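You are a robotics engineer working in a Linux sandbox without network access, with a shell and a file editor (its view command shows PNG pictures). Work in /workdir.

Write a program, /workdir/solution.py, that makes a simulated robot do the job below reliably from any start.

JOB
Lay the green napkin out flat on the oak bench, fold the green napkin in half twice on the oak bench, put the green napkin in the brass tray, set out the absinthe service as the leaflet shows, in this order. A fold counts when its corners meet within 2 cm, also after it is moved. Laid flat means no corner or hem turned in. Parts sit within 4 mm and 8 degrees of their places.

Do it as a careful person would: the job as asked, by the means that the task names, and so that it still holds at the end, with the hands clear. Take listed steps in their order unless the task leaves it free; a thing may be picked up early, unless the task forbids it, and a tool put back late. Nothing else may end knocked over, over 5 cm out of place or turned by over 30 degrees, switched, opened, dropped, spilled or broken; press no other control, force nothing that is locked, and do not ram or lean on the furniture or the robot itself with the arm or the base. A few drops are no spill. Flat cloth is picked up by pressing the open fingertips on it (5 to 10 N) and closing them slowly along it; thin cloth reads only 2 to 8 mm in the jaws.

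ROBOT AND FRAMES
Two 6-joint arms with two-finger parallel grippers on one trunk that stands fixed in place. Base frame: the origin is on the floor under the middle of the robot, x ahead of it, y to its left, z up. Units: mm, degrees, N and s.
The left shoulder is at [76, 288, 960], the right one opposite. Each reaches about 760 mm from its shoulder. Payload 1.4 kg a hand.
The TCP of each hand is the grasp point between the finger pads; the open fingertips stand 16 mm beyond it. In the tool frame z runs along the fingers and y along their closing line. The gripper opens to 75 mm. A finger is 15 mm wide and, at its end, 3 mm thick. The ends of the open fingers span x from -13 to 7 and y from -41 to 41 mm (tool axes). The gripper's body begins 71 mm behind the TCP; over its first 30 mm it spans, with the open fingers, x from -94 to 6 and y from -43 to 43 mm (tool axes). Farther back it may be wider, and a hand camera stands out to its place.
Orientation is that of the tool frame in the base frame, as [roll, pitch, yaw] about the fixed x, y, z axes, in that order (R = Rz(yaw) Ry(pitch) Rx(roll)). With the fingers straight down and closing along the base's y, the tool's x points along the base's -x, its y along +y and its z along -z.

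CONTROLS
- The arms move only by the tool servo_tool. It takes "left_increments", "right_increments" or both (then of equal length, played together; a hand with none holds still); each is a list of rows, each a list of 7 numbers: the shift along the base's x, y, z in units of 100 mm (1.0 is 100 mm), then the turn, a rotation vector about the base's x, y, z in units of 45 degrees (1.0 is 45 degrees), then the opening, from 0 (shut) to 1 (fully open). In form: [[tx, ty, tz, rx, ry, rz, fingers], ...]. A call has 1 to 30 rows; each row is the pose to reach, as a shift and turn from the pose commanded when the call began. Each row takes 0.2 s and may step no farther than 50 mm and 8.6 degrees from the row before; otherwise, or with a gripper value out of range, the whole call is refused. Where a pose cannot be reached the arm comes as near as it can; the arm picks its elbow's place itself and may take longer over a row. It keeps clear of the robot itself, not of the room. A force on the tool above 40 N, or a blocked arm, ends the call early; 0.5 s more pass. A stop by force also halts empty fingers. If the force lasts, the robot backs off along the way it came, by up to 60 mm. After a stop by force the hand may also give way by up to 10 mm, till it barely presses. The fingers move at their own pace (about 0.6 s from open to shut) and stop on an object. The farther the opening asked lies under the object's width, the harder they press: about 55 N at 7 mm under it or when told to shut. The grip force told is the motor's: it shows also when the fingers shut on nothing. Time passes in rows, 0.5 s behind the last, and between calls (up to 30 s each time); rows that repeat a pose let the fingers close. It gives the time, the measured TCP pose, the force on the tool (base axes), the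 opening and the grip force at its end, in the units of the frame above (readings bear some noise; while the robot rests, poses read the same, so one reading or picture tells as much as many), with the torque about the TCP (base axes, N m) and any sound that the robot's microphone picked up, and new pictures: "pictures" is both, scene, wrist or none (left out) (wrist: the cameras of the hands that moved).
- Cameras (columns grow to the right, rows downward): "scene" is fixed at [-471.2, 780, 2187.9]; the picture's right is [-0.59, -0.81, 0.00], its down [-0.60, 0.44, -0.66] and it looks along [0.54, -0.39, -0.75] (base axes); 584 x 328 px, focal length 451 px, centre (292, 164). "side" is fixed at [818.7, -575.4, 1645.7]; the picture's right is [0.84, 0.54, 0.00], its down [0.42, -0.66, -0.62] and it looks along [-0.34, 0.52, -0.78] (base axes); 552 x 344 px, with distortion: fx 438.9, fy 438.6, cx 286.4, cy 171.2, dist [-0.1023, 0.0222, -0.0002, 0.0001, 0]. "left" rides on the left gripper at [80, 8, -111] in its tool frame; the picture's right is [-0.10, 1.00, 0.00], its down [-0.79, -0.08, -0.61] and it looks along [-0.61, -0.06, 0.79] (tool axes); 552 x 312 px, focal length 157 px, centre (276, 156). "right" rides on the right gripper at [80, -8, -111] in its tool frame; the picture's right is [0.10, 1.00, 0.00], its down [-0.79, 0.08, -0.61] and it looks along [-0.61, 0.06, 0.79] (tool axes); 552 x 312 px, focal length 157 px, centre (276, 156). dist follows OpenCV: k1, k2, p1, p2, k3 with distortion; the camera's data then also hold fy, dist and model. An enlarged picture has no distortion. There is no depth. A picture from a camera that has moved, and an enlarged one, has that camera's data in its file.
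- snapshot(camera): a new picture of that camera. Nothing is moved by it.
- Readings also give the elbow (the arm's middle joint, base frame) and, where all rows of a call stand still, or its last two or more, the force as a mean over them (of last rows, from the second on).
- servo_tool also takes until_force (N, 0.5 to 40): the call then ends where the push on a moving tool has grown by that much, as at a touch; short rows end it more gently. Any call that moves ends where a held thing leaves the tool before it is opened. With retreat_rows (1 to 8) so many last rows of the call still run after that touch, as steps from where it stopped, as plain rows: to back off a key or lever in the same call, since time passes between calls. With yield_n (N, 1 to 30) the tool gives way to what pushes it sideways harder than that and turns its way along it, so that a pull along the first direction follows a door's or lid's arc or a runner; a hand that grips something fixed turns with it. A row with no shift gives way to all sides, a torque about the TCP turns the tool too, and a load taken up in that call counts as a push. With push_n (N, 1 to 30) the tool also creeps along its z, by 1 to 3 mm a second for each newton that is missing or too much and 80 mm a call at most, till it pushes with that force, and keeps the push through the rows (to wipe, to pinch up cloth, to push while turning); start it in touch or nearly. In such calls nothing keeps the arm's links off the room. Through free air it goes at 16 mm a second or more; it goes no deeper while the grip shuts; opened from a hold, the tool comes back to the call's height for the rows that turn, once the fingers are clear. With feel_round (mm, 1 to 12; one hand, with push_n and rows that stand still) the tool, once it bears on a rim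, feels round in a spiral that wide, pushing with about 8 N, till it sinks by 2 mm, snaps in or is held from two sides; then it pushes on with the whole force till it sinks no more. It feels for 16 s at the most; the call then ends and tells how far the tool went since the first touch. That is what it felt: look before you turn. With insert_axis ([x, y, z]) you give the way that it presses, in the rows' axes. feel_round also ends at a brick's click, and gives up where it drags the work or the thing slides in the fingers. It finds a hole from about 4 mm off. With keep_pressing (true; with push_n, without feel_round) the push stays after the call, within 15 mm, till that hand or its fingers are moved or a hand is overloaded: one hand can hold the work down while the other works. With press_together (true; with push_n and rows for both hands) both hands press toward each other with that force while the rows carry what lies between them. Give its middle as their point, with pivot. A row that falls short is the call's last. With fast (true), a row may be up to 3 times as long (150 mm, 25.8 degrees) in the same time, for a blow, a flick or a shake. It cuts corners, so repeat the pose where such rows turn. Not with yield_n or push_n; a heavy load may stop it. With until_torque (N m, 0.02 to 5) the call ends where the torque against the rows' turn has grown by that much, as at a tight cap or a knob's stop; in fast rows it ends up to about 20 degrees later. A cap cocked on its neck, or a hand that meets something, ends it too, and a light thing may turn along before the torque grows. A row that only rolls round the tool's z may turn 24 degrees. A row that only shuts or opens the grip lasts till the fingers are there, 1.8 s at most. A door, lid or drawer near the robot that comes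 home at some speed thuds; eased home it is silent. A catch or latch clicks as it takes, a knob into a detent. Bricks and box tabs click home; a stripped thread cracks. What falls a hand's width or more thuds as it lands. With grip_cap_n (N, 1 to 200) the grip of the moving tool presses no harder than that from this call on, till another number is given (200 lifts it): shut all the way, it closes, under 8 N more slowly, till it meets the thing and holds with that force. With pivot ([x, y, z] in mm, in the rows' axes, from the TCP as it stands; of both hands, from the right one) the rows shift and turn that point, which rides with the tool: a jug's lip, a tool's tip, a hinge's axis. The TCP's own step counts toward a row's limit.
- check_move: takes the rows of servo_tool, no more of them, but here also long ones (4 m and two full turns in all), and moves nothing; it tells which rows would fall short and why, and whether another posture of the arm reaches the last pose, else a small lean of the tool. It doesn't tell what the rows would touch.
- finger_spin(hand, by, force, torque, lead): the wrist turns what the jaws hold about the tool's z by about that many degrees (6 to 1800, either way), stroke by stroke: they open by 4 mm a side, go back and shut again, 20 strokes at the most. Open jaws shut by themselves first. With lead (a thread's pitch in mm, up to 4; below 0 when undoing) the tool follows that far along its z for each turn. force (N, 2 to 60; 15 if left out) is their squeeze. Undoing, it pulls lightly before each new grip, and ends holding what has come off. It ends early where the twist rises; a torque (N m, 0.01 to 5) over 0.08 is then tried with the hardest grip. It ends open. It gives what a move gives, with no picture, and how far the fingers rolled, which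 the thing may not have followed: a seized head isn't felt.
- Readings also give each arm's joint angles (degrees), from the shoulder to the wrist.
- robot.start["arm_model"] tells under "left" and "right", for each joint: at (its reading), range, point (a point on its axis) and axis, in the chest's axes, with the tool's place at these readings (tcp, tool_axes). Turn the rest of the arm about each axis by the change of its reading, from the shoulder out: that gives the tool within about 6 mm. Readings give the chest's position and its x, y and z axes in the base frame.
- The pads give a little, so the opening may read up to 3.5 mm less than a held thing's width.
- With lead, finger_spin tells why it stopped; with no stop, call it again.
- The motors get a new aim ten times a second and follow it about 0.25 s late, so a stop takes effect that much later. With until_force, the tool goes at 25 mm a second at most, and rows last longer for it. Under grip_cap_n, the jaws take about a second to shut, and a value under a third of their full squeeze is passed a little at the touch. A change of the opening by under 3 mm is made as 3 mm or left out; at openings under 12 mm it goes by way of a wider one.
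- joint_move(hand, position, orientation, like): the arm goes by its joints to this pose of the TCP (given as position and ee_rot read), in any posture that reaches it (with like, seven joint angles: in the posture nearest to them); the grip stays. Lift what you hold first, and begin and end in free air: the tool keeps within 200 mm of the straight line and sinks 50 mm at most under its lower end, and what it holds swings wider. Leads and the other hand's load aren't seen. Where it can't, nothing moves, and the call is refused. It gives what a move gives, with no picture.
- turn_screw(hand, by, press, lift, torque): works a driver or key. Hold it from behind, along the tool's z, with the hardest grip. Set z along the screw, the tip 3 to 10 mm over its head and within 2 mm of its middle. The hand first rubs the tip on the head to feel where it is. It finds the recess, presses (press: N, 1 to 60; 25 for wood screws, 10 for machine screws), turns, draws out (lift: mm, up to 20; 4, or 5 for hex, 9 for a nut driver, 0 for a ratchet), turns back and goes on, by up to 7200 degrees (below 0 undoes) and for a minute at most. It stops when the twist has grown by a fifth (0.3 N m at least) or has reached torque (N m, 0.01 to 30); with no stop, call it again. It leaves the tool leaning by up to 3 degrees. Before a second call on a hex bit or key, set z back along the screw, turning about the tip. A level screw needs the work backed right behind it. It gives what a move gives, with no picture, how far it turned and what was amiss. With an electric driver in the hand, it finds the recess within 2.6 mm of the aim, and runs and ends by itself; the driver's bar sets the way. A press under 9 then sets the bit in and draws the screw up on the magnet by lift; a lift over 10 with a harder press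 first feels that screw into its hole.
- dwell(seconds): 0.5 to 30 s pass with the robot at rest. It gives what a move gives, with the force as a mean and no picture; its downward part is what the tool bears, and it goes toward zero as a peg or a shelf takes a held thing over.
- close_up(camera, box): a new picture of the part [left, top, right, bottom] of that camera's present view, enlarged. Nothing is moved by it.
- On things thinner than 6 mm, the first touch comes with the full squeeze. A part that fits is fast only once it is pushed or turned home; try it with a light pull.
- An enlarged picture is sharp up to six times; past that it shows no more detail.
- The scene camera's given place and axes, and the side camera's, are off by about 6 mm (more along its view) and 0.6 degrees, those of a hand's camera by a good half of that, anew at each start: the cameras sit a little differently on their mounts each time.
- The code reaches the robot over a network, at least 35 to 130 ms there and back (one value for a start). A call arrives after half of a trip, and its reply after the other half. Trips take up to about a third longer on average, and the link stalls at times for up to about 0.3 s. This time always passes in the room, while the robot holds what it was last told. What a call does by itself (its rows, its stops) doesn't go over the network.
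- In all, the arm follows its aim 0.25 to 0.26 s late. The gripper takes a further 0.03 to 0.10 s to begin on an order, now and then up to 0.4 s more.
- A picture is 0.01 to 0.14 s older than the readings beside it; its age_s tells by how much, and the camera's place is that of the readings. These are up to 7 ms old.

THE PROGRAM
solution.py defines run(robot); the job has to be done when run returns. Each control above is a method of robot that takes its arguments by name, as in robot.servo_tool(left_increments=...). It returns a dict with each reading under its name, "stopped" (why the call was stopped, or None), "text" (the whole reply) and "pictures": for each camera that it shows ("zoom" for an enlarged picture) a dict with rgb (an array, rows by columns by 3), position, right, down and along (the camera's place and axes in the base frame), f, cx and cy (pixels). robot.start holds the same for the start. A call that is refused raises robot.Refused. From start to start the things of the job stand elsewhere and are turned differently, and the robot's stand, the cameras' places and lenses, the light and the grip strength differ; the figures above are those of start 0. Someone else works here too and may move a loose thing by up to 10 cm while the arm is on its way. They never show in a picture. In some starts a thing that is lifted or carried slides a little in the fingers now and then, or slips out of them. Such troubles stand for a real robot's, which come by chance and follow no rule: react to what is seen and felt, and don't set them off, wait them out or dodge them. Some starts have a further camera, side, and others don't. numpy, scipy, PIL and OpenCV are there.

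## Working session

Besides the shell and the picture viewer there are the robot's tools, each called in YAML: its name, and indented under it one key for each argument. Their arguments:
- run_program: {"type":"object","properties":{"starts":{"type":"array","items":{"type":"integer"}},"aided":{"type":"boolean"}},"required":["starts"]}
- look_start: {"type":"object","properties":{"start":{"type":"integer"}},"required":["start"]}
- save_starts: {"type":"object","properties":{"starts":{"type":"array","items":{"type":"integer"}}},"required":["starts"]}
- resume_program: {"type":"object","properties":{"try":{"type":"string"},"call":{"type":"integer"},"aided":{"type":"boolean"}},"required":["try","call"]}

Start 0 reads:
t: 0.0
left_position: [324.8, 85.3, 961.2]
left_ee_rot: [179.6, 0.5, 179.3]
left_force: [0.1, 0.4, 0.0]
left_ft_torque: [-0.03, -0.04, -0.03]
left_opening: 75.0
left_gripper_force: 0.0
left_joint angles: [35.1, 23.0, 0.0, 81.1, 75.7, 90.6, 34.4]
left_elbow: [161.0, 228.9, 1202.9]
right_position: [254.4, -474.8, 958.0]
right_ee_rot: [180.0, -0.2, 179.3]
right_force: [0.3, -0.6, -0.5]
right_ft_torque: [-0.03, 0.01, 0.01]
right_opening: 75.0
right_gripper_force: 0.1
right_joint angles: [-36.3, 5.6, 0.0, 103.8, 70.8, 90.1, -35.6]
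right_elbow: [97.0, -327.1, 1223.0]
chest position: [0.1, 0.0, 960.2]
chest axes: [[1.0, 0.0, 0.0], [0.0, 1.0, 0.0], [0.0, 0.0, 1.0]]
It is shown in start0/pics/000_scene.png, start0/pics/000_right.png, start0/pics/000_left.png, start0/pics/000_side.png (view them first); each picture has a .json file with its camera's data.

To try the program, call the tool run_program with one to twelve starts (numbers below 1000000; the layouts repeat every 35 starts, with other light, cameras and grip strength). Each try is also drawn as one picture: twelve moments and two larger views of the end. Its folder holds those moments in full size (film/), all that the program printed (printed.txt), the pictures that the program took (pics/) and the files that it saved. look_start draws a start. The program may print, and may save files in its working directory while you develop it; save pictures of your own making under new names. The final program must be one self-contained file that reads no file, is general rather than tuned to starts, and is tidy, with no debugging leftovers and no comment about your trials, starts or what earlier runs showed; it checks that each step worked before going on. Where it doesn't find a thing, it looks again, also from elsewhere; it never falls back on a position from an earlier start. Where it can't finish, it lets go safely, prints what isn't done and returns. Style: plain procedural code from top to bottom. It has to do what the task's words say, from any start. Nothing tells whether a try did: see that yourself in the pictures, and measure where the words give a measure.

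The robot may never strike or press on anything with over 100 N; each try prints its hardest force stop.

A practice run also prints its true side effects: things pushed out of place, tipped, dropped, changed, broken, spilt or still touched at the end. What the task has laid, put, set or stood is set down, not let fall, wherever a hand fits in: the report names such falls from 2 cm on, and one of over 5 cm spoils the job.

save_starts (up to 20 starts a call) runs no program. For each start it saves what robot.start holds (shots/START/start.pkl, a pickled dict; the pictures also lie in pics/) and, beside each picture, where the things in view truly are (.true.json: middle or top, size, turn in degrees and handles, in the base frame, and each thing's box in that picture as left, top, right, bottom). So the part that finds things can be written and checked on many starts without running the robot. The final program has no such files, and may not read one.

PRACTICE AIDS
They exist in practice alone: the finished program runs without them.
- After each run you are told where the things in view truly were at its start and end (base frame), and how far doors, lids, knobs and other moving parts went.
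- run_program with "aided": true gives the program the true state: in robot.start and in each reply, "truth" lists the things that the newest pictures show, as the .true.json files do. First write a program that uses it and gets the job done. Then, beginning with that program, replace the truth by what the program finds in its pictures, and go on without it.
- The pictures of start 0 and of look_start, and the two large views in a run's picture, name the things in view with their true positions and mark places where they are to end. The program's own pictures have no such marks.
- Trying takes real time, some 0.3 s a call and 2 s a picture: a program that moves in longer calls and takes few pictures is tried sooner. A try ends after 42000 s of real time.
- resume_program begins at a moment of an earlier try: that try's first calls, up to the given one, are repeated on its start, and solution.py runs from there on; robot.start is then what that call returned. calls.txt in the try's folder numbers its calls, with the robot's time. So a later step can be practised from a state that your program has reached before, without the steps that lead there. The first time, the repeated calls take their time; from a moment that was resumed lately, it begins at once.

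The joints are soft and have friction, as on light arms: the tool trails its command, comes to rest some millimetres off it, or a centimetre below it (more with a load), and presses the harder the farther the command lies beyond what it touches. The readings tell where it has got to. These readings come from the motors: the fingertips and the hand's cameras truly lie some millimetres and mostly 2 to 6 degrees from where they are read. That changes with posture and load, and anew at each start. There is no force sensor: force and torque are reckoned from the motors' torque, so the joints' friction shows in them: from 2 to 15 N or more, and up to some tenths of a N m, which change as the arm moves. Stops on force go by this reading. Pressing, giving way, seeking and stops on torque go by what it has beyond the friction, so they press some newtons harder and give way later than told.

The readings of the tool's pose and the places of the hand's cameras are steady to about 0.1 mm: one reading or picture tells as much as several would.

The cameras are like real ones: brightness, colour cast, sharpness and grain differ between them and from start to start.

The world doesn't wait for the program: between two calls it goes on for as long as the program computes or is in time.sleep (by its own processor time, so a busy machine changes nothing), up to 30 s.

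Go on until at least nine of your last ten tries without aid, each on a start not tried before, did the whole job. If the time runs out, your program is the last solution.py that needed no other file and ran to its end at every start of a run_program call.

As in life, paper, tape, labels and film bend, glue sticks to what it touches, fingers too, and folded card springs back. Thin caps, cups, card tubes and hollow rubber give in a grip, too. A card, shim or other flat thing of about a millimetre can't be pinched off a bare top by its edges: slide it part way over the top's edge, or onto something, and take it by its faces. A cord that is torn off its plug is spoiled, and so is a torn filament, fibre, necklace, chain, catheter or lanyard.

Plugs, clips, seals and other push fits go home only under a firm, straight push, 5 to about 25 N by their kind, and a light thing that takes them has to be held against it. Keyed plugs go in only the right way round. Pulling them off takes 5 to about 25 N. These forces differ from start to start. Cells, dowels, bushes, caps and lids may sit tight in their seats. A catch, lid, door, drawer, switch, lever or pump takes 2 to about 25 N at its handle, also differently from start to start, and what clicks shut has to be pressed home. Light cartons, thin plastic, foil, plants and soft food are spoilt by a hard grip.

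```bash
cd /workdir; ls -laR . | head -50; for f in start0/pics/*.json; do echo $f; cat $f; echo; done; nproc; free -g; python3 --version
```

```text
.:
total 16
drwxr-xr-x  4 agent agent 4096 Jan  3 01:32 .
drwxr-xr-x 22 root  root  4096 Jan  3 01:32 ..
drwxr-xr-x  2 agent agent 4096 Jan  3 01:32 pics
drwxr-xr-x  3 agent agent 4096 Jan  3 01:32 start0

./pics:
total 8
drwxr-xr-x 2 agent agent 4096 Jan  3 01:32 .
drwxr-xr-x 4 agent agent 4096 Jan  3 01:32 ..

./start0:
total 12
drwxr-xr-x 3 agent agent 4096 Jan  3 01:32 .
drwxr-xr-x 4 agent agent 4096 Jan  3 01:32 ..
drwxr-xr-x 2 agent agent 4096 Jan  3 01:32 pics

./start0/pics:
total 1124
drwxr-xr-x 2 agent agent   4096 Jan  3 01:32 .
drwxr-xr-x 3 agent agent   4096 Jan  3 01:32 ..
-rw-r--r-- 1 agent agent    195 Jan  1  1970 000_left.json
-rw-r--r-- 1 agent agent 253673 Jan  1  1970 000_left.png
-rw-r--r-- 1 agent agent    197 Jan  1  1970 000_right.json
-rw-r--r-- 1 agent agent 253797 Jan  1  1970 000_right.png
-rw-r--r-- 1 agent agent    194 Jan  1  1970 000_scene.json
-rw-r--r-- 1 agent agent 326015 Jan  1  1970 000_scene.png
-rw-r--r-- 1 agent agent    275 Jan  1  1970 000_side.json
-rw-r--r-- 1 agent agent 289135 Jan  1  1970 000_side.png
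start0/pics/000_left.json
{"position": [242.8, 94.0, 1072.4], "right": [0.1114, 0.9938, 0.0077], "down": [0.7795, -0.0921, 0.6196], "along": [0.6164, -0.063, -0.7849], "f": 156.8, "cx": 276.0, "cy": 156.0, "age_s": 0.088}
start0/pics/000_right.json
{"position": [175.9, -481.8, 1068.3], "right": [-0.0842, 0.9965, 0.0004], "down": [0.7896, 0.0665, 0.6101], "along": [0.6079, 0.0516, -0.7923], "f": 156.8, "cx": 276.0, "cy": 156.0, "age_s": 0.106}
start0/pics/000_scene.json
{"position": [-471.2, 780.0, 2187.9], "right": [-0.5895, -0.8078, 0.0], "down": [-0.605, 0.4415, -0.6626], "along": [0.5352, -0.3906, -0.749], "f": 450.6, "cx": 292.0, "cy": 164.0, "age_s": 0.1}
start0/pics/000_side.json
{"position": [818.7, -575.4, 1645.7], "right": [0.8407, 0.5415, 0.0], "down": [0.4234, -0.6573, -0.6235], "along": [-0.3376, 0.5242, -0.7818], "f": 438.9, "cx": 286.4, "cy": 171.2, "fy": 438.6, "dist": [-0.1023, 0.0222, -0.0002, 0.0001, 0], "model": "radial", "age_s": 0.107}
2
               total        used        free      shared  buff/cache   available
Mem:               3           0           3           0           0           3
Swap:              0           0           0
Python 3.13.15
```

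View /workdir/start0/pics/000_scene.png

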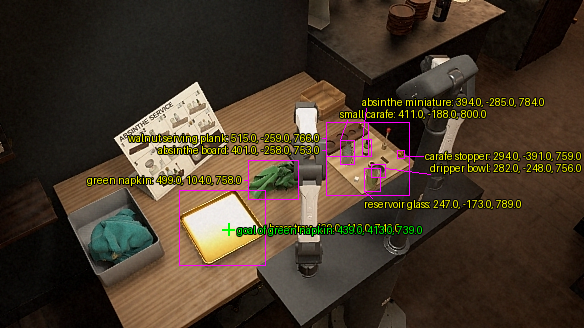

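View /workdir/start0/pics/000_side.png

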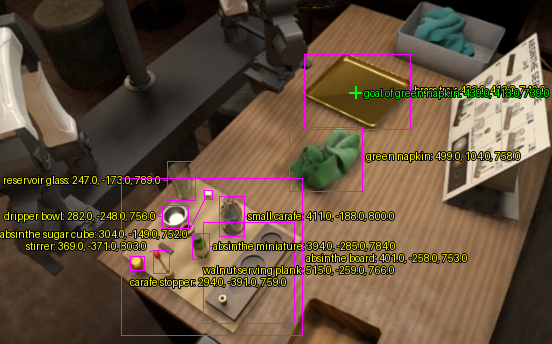

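View /workdir/start0/pics/000_left.png

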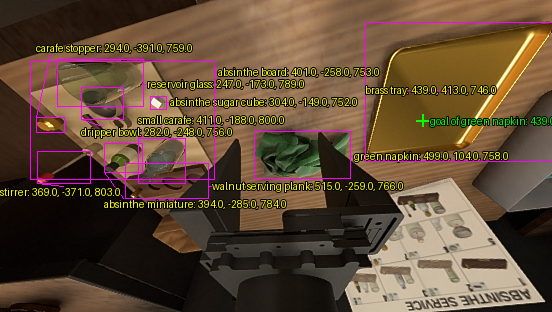

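View /workdir/start0/pics/000_right.png

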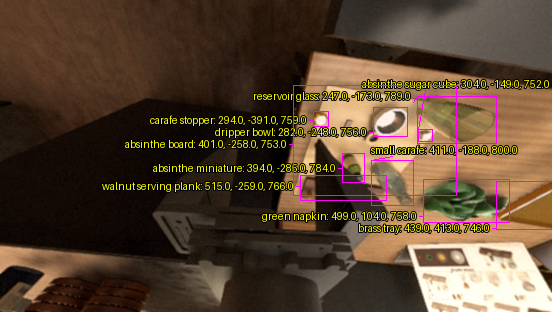

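save_starts:
  starts: [0,1,2,3,4,5,6,7,8,9,10,11,12,13,14,15,16,17,18,19]

```text
shots/0: start.pkl, pics/000_scene.true.json, pics/000_right.true.json, pics/000_left.true.json, pics/000_side.true.json
shots/1: start.pkl, pics/000_scene.true.json, pics/000_right.true.json, pics/000_left.true.json, pics/000_side.true.json
shots/2: start.pkl, pics/000_scene.true.json, pics/000_right.true.json, pics/000_left.true.json, pics/000_side.true.json
shots/3: start.pkl, pics/000_scene.true.json, pics/000_right.true.json, pics/000_left.true.json, pics/000_side.true.json
shots/4: start.pkl, pics/000_scene.true.json, pics/000_right.true.json, pics/000_left.true.json, pics/000_side.true.json
shots/5: start.pkl, pics/000_scene.true.json, pics/000_right.true.json, pics/000_left.true.json, pics/000_side.true.json
shots/6: start.pkl, pics/000_scene.true.json, pics/000_right.true.json, pics/000_left.true.json, pics/000_side.true.json
shots/7: start.pkl, pics/000_scene.true.json, pics/000_right.true.json, pics/000_left.true.json, pics/000_side.true.json
shots/8: start.pkl, pics/000_scene.true.json, pics/000_right.true.json, pics/000_left.true.json, pics/000_side.true.json
shots/9: start.pkl, pics/000_scene.true.json, pics/000_right.true.json, pics/000_left.true.json, pics/000_side.true.json
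shots/10: start.pkl, pics/000_scene.true.json, pics/000_right.true.json, pics/000_left.true.json, pics/000_side.true.json
shots/11: start.pkl, pics/000_scene.true.json, pics/000_right.true.json, pics/000_left.true.json, pics/000_side.true.json
shots/12: start.pkl, pics/000_scene.true.json, pics/000_right.true.json, pics/000_left.true.json, pics/000_side.true.json
shots/13: start.pkl, pics/000_scene.true.json, pics/000_right.true.json, pics/000_left.true.json, pics/000_side.true.json
shots/14: start.pkl, pics/000_scene.true.json, pics/000_right.true.json, pics/000_left.true.json, pics/000_side.true.json
shots/15: start.pkl, pics/000_scene.true.json, pics/000_right.true.json, pics/000_left.true.json, pics/000_side.true.json
shots/16: start.pkl, pics/000_scene.true.json, pics/000_right.true.json, pics/000_left.true.json, pics/000_side.true.json
shots/17: start.pkl, pics/000_scene.true.json, pics/000_right.true.json, pics/000_left.true.json, pics/000_side.true.json
shots/18: start.pkl, pics/000_scene.true.json, pics/000_right.true.json, pics/000_left.true.json, pics/000_side.true.json
shots/19: start.pkl, pics/000_scene.true.json, pics/000_right.true.json, pics/000_left.true.json, pics/000_side.true.json
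```

```bash
cd /workdir; ls -R shots/0; python3 -c "
import pickle,json
s=pickle.load(open('shots/0/start.pkl','rb'))
for k,v in s.items():
    if k=='pictures':
        for c,p in v.items():
            print(c,{a:(b.shape if hasattr(b,'shape') and b.ndim==3 else b) for a,b in p.items()})
    else: print(k,':',v)
"; cat shots/0/pics/000_side.true.json; pip list 2>/dev/null
```

```text
shots/0:
pics
start.pkl

shots/0/pics:
000_left.json
000_left.png
000_left.true.json
000_right.json
000_right.png
000_right.true.json
000_scene.json
000_scene.png
000_scene.true.json
000_side.json
000_side.png
000_side.true.json
stopped : None
text : t: 0.0
left_position: [324.8, 85.3, 961.2]
left_ee_rot: [179.6, 0.5, 179.3]
left_force: [0.1, 0.4, 0.0]
left_ft_torque: [-0.03, -0.04, -0.03]
left_opening: 75.0
left_gripper_force: 0.0
left_joint angles: [35.1, 23.0, 0.0, 81.1, 75.7, 90.6, 34.4]
left_elbow: [161.0, 228.9, 1202.9]
right_position: [254.4, -474.8, 958.0]
right_ee_rot: [180.0, -0.2, 179.3]
right_force: [0.3, -0.6, -0.5]
right_ft_torque: [-0.03, 0.01, 0.01]
right_opening: 75.0
right_gripper_force: 0.1
right_joint angles: [-36.3, 5.6, 0.0, 103.8, 70.8, 90.1, -35.6]
right_elbow: [97.0, -327.1, 1223.0]
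chest position: [0.1, 0.0, 960.2]
chest axes: [[1.0, 0.0, 0.0], [0.0, 1.0, 0.0], [0.0, 0.0, 1.0]]
t : 0.0
left_position : [324.8, 85.3, 961.2]
left_ee_rot : [179.6, 0.5, 179.3]
left_force : [0.1, 0.4, 0.0]
left_ft_torque : [-0.03, -0.04, -0.03]
left_opening : 75.0
left_gripper_force : 0.0
left_joint angles : [35.1, 23.0, 0.0, 81.1, 75.7, 90.6, 34.4]
left_elbow : [161.0, 228.9, 1202.9]
right_position : [254.4, -474.8, 958.0]
right_ee_rot : [180.0, -0.2, 179.3]
right_force : [0.3, -0.6, -0.5]
right_ft_torque : [-0.03, 0.01, 0.01]
right_opening : 75.0
right_gripper_force : 0.1
right_joint angles : [-36.3, 5.6, 0.0, 103.8, 70.8, 90.1, -35.6]
right_elbow : [97.0, -327.1, 1223.0]
chest position : [0.1, 0.0, 960.2]
chest axes : [[1.0, 0.0, 0.0], [0.0, 1.0, 0.0], [0.0, 0.0, 1.0]]
scene {'position': array([-471.2,  780. , 2187.9]), 'right': array([-0.5895, -0.8078,  0.    ]), 'down': array([-0.605 ,  0.4415, -0.6626]), 'along': array([ 0.5352, -0.3906, -0.749 ]), 'f': 450.6, 'cx': 292.0, 'cy': 164.0, 'age_s': 0.1, 'rgb': (328, 584, 3)}
right {'position': array([ 175.9, -481.8, 1068.3]), 'right': array([-8.420e-02,  9.965e-01,  4.000e-04]), 'down': array([0.7896, 0.0665, 0.6101]), 'along': array([ 0.6079,  0.0516, -0.7923]), 'f': 156.8, 'cx': 276.0, 'cy': 156.0, 'age_s': 0.106, 'rgb': (312, 552, 3)}
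left {'position': array([ 242.8,   94. , 1072.4]), 'right': array([0.1114, 0.9938, 0.0077]), 'down': array([ 0.7795, -0.0921,  0.6196]), 'along': array([ 0.6164, -0.063 , -0.7849]), 'f': 156.8, 'cx': 276.0, 'cy': 156.0, 'age_s': 0.088, 'rgb': (312, 552, 3)}
side {'position': array([ 818.7, -575.4, 1645.7]), 'right': array([0.8407, 0.5415, 0.    ]), 'down': array([ 0.4234, -0.6573, -0.6235]), 'along': array([-0.3376,  0.5242, -0.7818]), 'f': 438.9, 'cx': 286.4, 'cy': 171.2, 'fy': 438.6, 'dist': array([-1.023e-01,  2.220e-02, -2.000e-04,  1.000e-04,  0.000e+00]), 'model': 'radial', 'age_s': 0.107, 'rgb': (344, 552, 3)}
arm_model : {'left': {'at': [35.14, 23.0, 0.0, 81.06, 75.7, 90.6, 34.4], 'range': [[-148.0, 173.0], [-88.0, 118.0], [0.0, 0.0], [2.0, 175.0], [-88.0, 88.0], [2.0, 178.0], [-118.0, 118.0]], 'point': [[60.0, 300.0, -40.9], [76.3, 288.5, 0.0], [76.3, 288.5, 0.0], [160.7, 229.1, 243.0], [367.0, 83.9, 241.7], [399.5, 61.0, 167.8], [367.6, 84.0, 132.4]], 'axis': [[0.0, 0.0, -1.0], [0.5755, 0.8178, 0.0], [0.0, 0.0, 0.0], [0.5755, 0.8178, 0.0], [0.5755, 0.8178, 0.0], [0.8178, -0.5755, 0.004], [-0.0093, -0.0062, 0.9999]], 'slides': [False, False, False, False, False, False, False], 'tcp': [324.8, 85.4, 1.0], 'tool_axes': [[-0.9999, 0.0129, -0.0092], [0.0128, 0.9999, 0.0063], [0.0093, 0.0062, -0.9999]]}, 'right': {'at': [-36.28, 5.57, 0.0, 103.79, 70.81, 90.14, -35.57], 'range': [[-148.0, 173.0], [-88.0, 118.0], [0.0, 0.0], [2.0, 175.0], [-88.0, 88.0], [2.0, 178.0], [-118.0, 118.0]], 'point': [[60.0, -300.0, -40.9], [76.1, -311.8, 0.0], [76.1, -311.8, 0.0], [96.8, -327.0, 262.8], [299.1, -475.5, 238.2], [330.8, -498.8, 164.1], [298.8, -475.4, 128.9]], 'axis': [[0.0, 0.0, 1.0], [0.5918, 0.8061, 0.0], [0.0, 0.0, 0.0], [0.5918, 0.8061, 0.0], [0.5918, 0.8061, 0.0], [-0.8061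, 0.5918, 0.0028], [-0.0037, -0.0003, -1.0]], 'slides': [False, False, False, False, False, False, False], 'tcp': [254.4, -474.9, -2.0], 'tool_axes': [[-0.9999, 0.0125, 0.0037], [0.0125, 0.9999, -0.0004], [-0.0037, -0.0003, -1.0]]}}
{"time_s": 0.0, "things": [{"name": "green napkin", "centre": [499.0, 104.0, 758.0], "corners": [[466.0, 238.0, 746.0], [427.0, 36.0, 747.0], [541.0, 16.0, 765.0], [537.0, 234.0, 747.0]], "top_z": 806.0, "own_corners": [[436.0, 115.0, 736.0], [488.0, -4.0, 736.0], [492.0, 109.0, 806.0], [510.0, 226.0, 736.0]], "lies_open": 0.18, "box": [289, 127, 362, 191]}, {"name": "oak bench", "top": [587.0, 220.0, 735.0], "size": [1290.0, 800.0], "yaw": -90.0}, {"name": "linen tray", "top": [439.0, 413.0, 739.0], "size": [236.0, 236.0], "yaw": -93.0}, {"name": "walnut serving plank", "centre": [515.0, -259.0, 766.0], "size": [230.0, 80.0, 45.0], "yaw": -91.0, "tilt": 0, "foot_top_z": [744.0, 789.0], "box": [203, 222, 294, 323]}, {"name": "reservoir glass", "centre": [247.0, -173.0, 789.0], "size": [57.0, 57.0, 90.0], "yaw": 176.0, "tilt": 0, "foot_top_z": [744.0, 834.0], "box": [167, 161, 195, 200]}, {"name": "small carafe", "centre": [411.0, -188.0, 800.0], "size": [52.0, 52.0, 112.0], "yaw": -63.0, "tilt": 0, "foot_top_z": [744.0, 856.0], "box": [219, 196, 244, 236]}, {"name": "absinthe miniature", "centre": [394.0, -285.0, 784.0], "size": [30.0, 30.0, 80.0], "yaw": -148.0, "tilt": 0, "foot_top_z": [744.0, 824.0], "box": [192, 233, 209, 259]}, {"name": "dripper bowl", "centre": [282.0, -248.0, 756.0], "size": [58.0, 55.0, 24.0], "yaw": -173.0, "tilt": 0, "foot_top_z": [744.0, 768.0], "box": [162, 205, 188, 228]}, {"name": "absinthe sugar cube", "centre": [304.0, -149.0, 752.0], "size": [16.0, 16.0, 16.0], "yaw": -151.0, "tilt": 0, "foot_top_z": [744.0,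 760.0], "box": [204, 190, 212, 199]}, {"name": "carafe stopper", "centre": [294.0, -391.0, 759.0], "size": [28.0, 28.0, 31.0], "yaw": 71.0, "tilt": 0, "foot_top_z": [744.0, 775.0], "box": [130, 256, 144, 270]}, {"name": "stirrer", "centre": [369.0, -371.0, 803.0], "size": [13.0, 12.0, 119.0], "yaw": -91.0, "tilt": 2, "foot_top_z": [744.0, 863.0], "box": [153, 250, 169, 273]}, {"name": "absinthe board", "centre": [401.0, -258.0, 753.0], "size": [270.0, 330.0, 36.0], "yaw": -91.0, "tilt": 0, "foot_top_z": [735.0, 771.0], "box": [121, 178, 302, 335]}, {"name": "brass tray", "centre": [439.0, 413.0, 746.0], "size": [250.0, 250.0, 22.0], "yaw": -93.0, "tilt": 0, "foot_top_z": [735.0, 757.0], "box": [304, 54, 410, 129]}]}
```

save_starts:
  starts: [20,21,22,23,24,25,26,27,28,29,30,31,32,33,34]

```text
shots/20: start.pkl, pics/000_scene.true.json, pics/000_right.true.json, pics/000_left.true.json, pics/000_side.true.json
shots/21: start.pkl, pics/000_scene.true.json, pics/000_right.true.json, pics/000_left.true.json, pics/000_side.true.json
shots/22: start.pkl, pics/000_scene.true.json, pics/000_right.true.json, pics/000_left.true.json, pics/000_side.true.json
shots/23: start.pkl, pics/000_scene.true.json, pics/000_right.true.json, pics/000_left.true.json, pics/000_side.true.json
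shots/24: start.pkl, pics/000_scene.true.json, pics/000_right.true.json, pics/000_left.true.json, pics/000_side.true.json
shots/25: start.pkl, pics/000_scene.true.json, pics/000_right.true.json, pics/000_left.true.json, pics/000_side.true.json
shots/26: start.pkl, pics/000_scene.true.json, pics/000_right.true.json, pics/000_left.true.json, pics/000_side.true.json
shots/27: start.pkl, pics/000_scene.true.json, pics/000_right.true.json, pics/000_left.true.json, pics/000_side.true.json
shots/28: start.pkl, pics/000_scene.true.json, pics/000_right.true.json, pics/000_left.true.json, pics/000_side.true.json
shots/29: start.pkl, pics/000_scene.true.json, pics/000_right.true.json, pics/000_left.true.json, pics/000_side.true.json
shots/30: start.pkl, pics/000_scene.true.json, pics/000_right.true.json, pics/000_left.true.json, pics/000_side.true.json
shots/31: start.pkl, pics/000_scene.true.json, pics/000_right.true.json, pics/000_left.true.json, pics/000_side.true.json
shots/32: start.pkl, pics/000_scene.true.json, pics/000_right.true.json, pics/000_left.true.json, pics/000_side.true.json
shots/33: start.pkl, pics/000_scene.true.json, pics/000_right.true.json, pics/000_left.true.json, pics/000_side.true.json
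shots/34: start.pkl, pics/000_scene.true.json, pics/000_right.true.json, pics/000_left.true.json, pics/000_side.true.json
```

```bash
cd /workdir; mkdir -p dev view; cat > dev/common.py <<'E'
import pickle,json,glob,os,numpy as np,cv2
def start(n): return pickle.load(open(f'/workdir/shots/{n}/start.pkl','rb'))
def truth(n):
    d={}
    for f in glob.glob(f'/workdir/shots/{n}/pics/*.true.json'):
        for t in json.load(open(f))['things']: d[t['name']]=t
    return d
def save(name,rgb,scale=1):
    if scale!=1: rgb=cv2.resize(rgb,None,fx=scale,fy=scale,interpolation=cv2.INTER_CUBIC)
    cv2.imwrite('/workdir/view/'+name+'.png',rgb[...,::-1] if rgb.ndim==3 else rgb)
def tile(ims,cols):
    h=max(i.shape[0] for i in ims);w=max(i.shape[1] for i in ims)
    rows=(len(ims)+cols-1)//cols
    o=np.zeros((rows*h,cols*w,3),np.uint8)
    for k,i in enumerate(ims):
        o[k//cols*h:k//cols*h+i.shape[0],k%cols*w:k%cols*w+i.shape[1]]=i
    return o
E
cd dev; python3 -c "
from common import *
names=set()
for n in range(35):
    s=start(n);t=truth(n)
    names|=set(t)
    g=t.get('green napkin');b=t['oak bench']
    print(n,list(s['pictures']),'bench',b['top'],b['size'],b['yaw'],'nap',g['centre'],g['lies_open'],'tray',t.get('brass tray',{}).get('centre'),t.get('brass tray',{}).get('yaw'),t.get('brass tray',{}).get('size'),'board',t['absinthe board']['centre'],t['absinthe board']['yaw'])
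print(names)
for k in range(4):
  ims=[]
  for n in range(k*9,min(35,k*9+9)):
    im=start(n)['pictures']['scene']['rgb'].copy();cv2.putText(im,str(n),(5,20),0,.7,(255,255,0),2);ims.append(im)
  save(f'scenes{k}',tile(ims,3))
"
```

```text
0 ['scene', 'right', 'left', 'side'] bench [587.0, 220.0, 735.0] [1290.0, 800.0] -90.0 nap [499.0, 104.0, 758.0] 0.18 tray [439.0, 413.0, 746.0] -93.0 [250.0, 250.0, 22.0] board [401.0, -258.0, 753.0] -91.0
1 ['scene', 'right', 'left', 'side'] bench [587.0, 220.0, 735.0] [1290.0, 800.0] -90.0 nap [500.0, 104.0, 758.0] 0.18 tray [410.0, 353.0, 746.0] -89.0 [250.0, 250.0, 22.0] board [392.0, -256.0, 753.0] -87.0
2 ['scene', 'right', 'left', 'side'] bench [587.0, 220.0, 735.0] [1290.0, 800.0] -90.0 nap [499.0, 104.0, 758.0] 0.18 tray [426.0, 388.0, 746.0] -102.0 [250.0, 250.0, 22.0] board [401.0, -249.0, 753.0] -92.0
3 ['scene', 'right', 'left', 'side'] bench [587.0, 220.0, 735.0] [1290.0, 800.0] -90.0 nap [499.0, 104.0, 758.0] 0.18 tray [433.0, 417.0, 746.0] -75.0 [250.0, 250.0, 22.0] board [384.0, -263.0, 753.0] -91.0
4 ['scene', 'right', 'left', 'side'] bench [587.0, 170.0, 735.0] [1290.0, 800.0] -90.0 nap [499.0, 54.0, 758.0] 0.18 tray [387.0, 324.0, 746.0] -74.0 [250.0, 250.0, 22.0] board [412.0, -311.0, 753.0] -90.0
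5 ['scene', 'right', 'left', 'side'] bench [587.0, 220.0, 735.0] [1290.0, 800.0] -90.0 nap [499.0, 104.0, 758.0] 0.18 tray [402.0, 467.0, 746.0] -93.0 [250.0, 250.0, 22.0] board [387.0, -264.0, 753.0] -88.0
6 ['scene', 'right', 'left', 'side'] bench [587.0, 220.0, 735.0] [1290.0, 800.0] -90.0 nap [499.0, 104.0, 758.0] 0.18 tray [401.0, 405.0, 746.0] -61.0 [250.0, 250.0, 22.0] board [384.0, -267.0, 753.0] -88.0
7 ['scene', 'right', 'left', 'side'] bench [587.0, 220.0, 735.0] [1290.0, 800.0] -90.0 nap [499.0, 104.0, 758.0] 0.18 tray [413.0, 407.0, 746.0] -90.0 [250.0, 250.0, 22.0] board [387.0, -257.0, 753.0] -88.0
8 ['scene', 'right', 'left', 'side'] bench [587.0, 220.0, 735.0] [1290.0, 800.0] -90.0 nap [499.0, 104.0, 758.0] 0.18 tray [410.0, 372.0, 746.0] -85.0 [250.0, 250.0, 22.0] board [397.0, -259.0, 753.0] -89.0
9 ['scene', 'right', 'left', 'side'] bench [587.0, 270.0, 735.0] [1290.0, 800.0] -90.0 nap [499.0, 154.0, 758.0] 0.18 tray [419.0, 517.0, 746.0] -100.0 [250.0, 250.0, 22.0] board [388.0, -211.0, 753.0] -88.0
10 ['scene', 'right', 'left', 'side'] bench [587.0, 220.0, 735.0] [1290.0, 800.0] -90.0 nap [499.0, 104.0, 758.0] 0.18 tray [417.0, 377.0, 746.0] -98.0 [250.0, 250.0, 22.0] board [385.0, -267.0, 753.0] -91.0
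11 ['scene', 'right', 'left', 'side'] bench [587.0, 220.0, 735.0] [1290.0, 800.0] -90.0 nap [501.0, 104.0, 758.0] 0.19 tray [402.0, 328.0, 746.0] -107.0 [250.0, 250.0, 22.0] board [381.0, -263.0, 753.0] -87.0
12 ['scene', 'right', 'left', 'side'] bench [587.0, 220.0, 735.0] [1290.0, 800.0] -90.0 nap [499.0, 104.0, 758.0] 0.18 tray [393.0, 393.0, 746.0] -65.0 [250.0, 250.0, 22.0] board [384.0, -260.0, 753.0] -92.0
13 ['scene', 'right', 'left', 'side'] bench [537.0, 120.0, 735.0] [1290.0, 800.0] -90.0 nap [449.0, 4.0, 758.0] 0.18 tray [336.0, 347.0, 746.0] -114.0 [250.0, 250.0, 22.0] board [363.0, -358.0, 753.0] -91.0
14 ['scene', 'right', 'left', 'side'] bench [587.0, 220.0, 735.0] [1290.0, 800.0] -90.0 nap [499.0, 104.0, 758.0] 0.18 tray [413.0, 422.0, 746.0] -105.0 [250.0, 250.0, 22.0] board [396.0, -265.0, 753.0] -90.0
15 ['scene', 'right', 'left', 'side'] bench [537.0, 120.0, 735.0] [1290.0, 800.0] -90.0 nap [449.0, 4.0, 758.0] 0.18 tray [352.0, 366.0, 746.0] -99.0 [250.0, 250.0, 22.0] board [345.0, -365.0, 753.0] -90.0
16 ['scene', 'right', 'left', 'side'] bench [587.0, 220.0, 735.0] [1290.0, 800.0] -90.0 nap [499.0, 104.0, 758.0] 0.18 tray [421.0, 402.0, 746.0] -92.0 [250.0, 250.0, 22.0] board [384.0, -258.0, 753.0] -88.0
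17 ['scene', 'right', 'left', 'side'] bench [587.0, 220.0, 735.0] [1290.0, 800.0] -90.0 nap [499.0, 104.0, 758.0] 0.18 tray [390.0, 345.0, 746.0] -58.0 [250.0, 250.0, 22.0] board [395.0, -265.0, 753.0] -90.0
18 ['scene', 'right', 'left', 'side'] bench [587.0, 220.0, 735.0] [1290.0, 800.0] -90.0 nap [501.0, 104.0, 758.0] 0.18 tray [430.0, 361.0, 746.0] -82.0 [250.0, 250.0, 22.0] board [392.0, -255.0, 753.0] -87.0
19 ['scene', 'right', 'left', 'side'] bench [537.0, 220.0, 735.0] [1290.0, 800.0] -90.0 nap [451.0, 104.0, 758.0] 0.18 tray [374.0, 341.0, 746.0] -107.0 [250.0, 250.0, 22.0] board [339.0, -253.0, 753.0] -86.0
20 ['scene', 'right', 'left', 'side'] bench [537.0, 220.0, 735.0] [1290.0, 800.0] -90.0 nap [449.0, 104.0, 758.0] 0.18 tray [335.0, 440.0, 746.0] -118.0 [250.0, 250.0, 22.0] board [341.0, -253.0, 753.0] -96.0
21 ['scene', 'right', 'left', 'side'] bench [587.0, 220.0, 735.0] [1290.0, 800.0] -90.0 nap [499.0, 104.0, 758.0] 0.18 tray [423.0, 373.0, 746.0] -86.0 [250.0, 250.0, 22.0] board [395.0, -265.0, 753.0] -90.0
22 ['scene', 'right', 'left', 'side'] bench [587.0, 220.0, 735.0] [1290.0, 800.0] -90.0 nap [499.0, 104.0, 758.0] 0.18 tray [410.0, 434.0, 746.0] -68.0 [250.0, 250.0, 22.0] board [402.0, -253.0, 753.0] -93.0
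23 ['scene', 'right', 'left', 'side'] bench [587.0, 220.0, 735.0] [1290.0, 800.0] -90.0 nap [502.0, 103.0, 759.0] 0.18 tray [417.0, 312.0, 746.0] -123.0 [250.0, 250.0, 22.0] board [398.0, -255.0, 753.0] -88.0
24 ['scene', 'right', 'left', 'side'] bench [587.0, 220.0, 735.0] [1290.0, 800.0] -90.0 nap [499.0, 104.0, 758.0] 0.18 tray [430.0, 465.0, 746.0] -79.0 [250.0, 250.0, 22.0] board [394.0, -254.0, 753.0] -92.0
25 ['scene', 'right', 'left', 'side'] bench [637.0, 170.0, 735.0] [1290.0, 800.0] -90.0 nap [549.0, 54.0, 758.0] 0.18 tray [455.0, 392.0, 746.0] -119.0 [250.0, 250.0, 22.0] board [451.0, -313.0, 753.0] -90.0
26 ['scene', 'right', 'left', 'side'] bench [587.0, 220.0, 735.0] [1290.0, 800.0] -90.0 nap [499.0, 104.0, 758.0] 0.18 tray [387.0, 412.0, 746.0] -118.0 [250.0, 250.0, 22.0] board [384.0, -265.0, 753.0] -89.0
27 ['scene', 'right', 'left', 'side'] bench [587.0, 220.0, 735.0] [1290.0, 800.0] -90.0 nap [499.0, 104.0, 758.0] 0.18 tray None None None board [400.0, -256.0, 753.0] -89.0
28 ['scene', 'right', 'left', 'side'] bench [537.0, 220.0, 735.0] [1290.0, 800.0] -90.0 nap [449.0, 104.0, 758.0] 0.18 tray [364.0, 475.0, 746.0] -86.0 [250.0, 250.0, 22.0] board [360.0, -258.0, 753.0] -89.0
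29 ['scene', 'right', 'left', 'side'] bench [637.0, 170.0, 735.0] [1290.0, 800.0] -90.0 nap [549.0, 54.0, 758.0] 0.18 tray [466.0, 349.0, 746.0] -93.0 [250.0, 250.0, 22.0] board [445.0, -315.0, 753.0] -90.0
30 ['scene', 'right', 'left', 'side'] bench [537.0, 170.0, 735.0] [1290.0, 800.0] -90.0 nap [451.0, 54.0, 758.0] 0.18 tray [368.0, 274.0, 746.0] -71.0 [250.0, 250.0, 22.0] board [356.0, -314.0, 753.0] -91.0
31 ['scene', 'right', 'left', 'side'] bench [587.0, 220.0, 735.0] [1290.0, 800.0] -90.0 nap [502.0, 104.0, 758.0] 0.18 tray [422.0, 333.0, 746.0] -106.0 [250.0, 250.0, 22.0] board [395.0, -265.0, 753.0] -90.0
32 ['scene', 'right', 'left', 'side'] bench [587.0, 220.0, 735.0] [1290.0, 800.0] -90.0 nap [499.0, 104.0, 758.0] 0.18 tray [431.0, 451.0, 746.0] -68.0 [250.0, 250.0, 22.0] board [382.0, -252.0, 753.0] -91.0
33 ['scene', 'right', 'left', 'side'] bench [587.0, 220.0, 735.0] [1290.0, 800.0] -90.0 nap [499.0, 104.0, 758.0] 0.18 tray [391.0, 362.0, 746.0] -78.0 [250.0, 250.0, 22.0] board [397.0, -260.0, 753.0] -85.0
34 ['scene', 'right', 'left', 'side'] bench [587.0, 220.0, 735.0] [1290.0, 800.0] -90.0 nap [499.0, 104.0, 758.0] 0.18 tray [424.0, 410.0, 746.0] -111.0 [250.0, 250.0, 22.0] board [395.0, -265.0, 753.0] -90.0
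{'absinthe miniature', 'small carafe', 'absinthe sugar cube', 'absinthe board', 'dripper bowl', 'walnut serving plank', 'oak bench', 'stirrer', 'green napkin', 'brass tray', 'linen tray', 'small wooden bin', 'carafe stopper', 'reservoir glass'}
```

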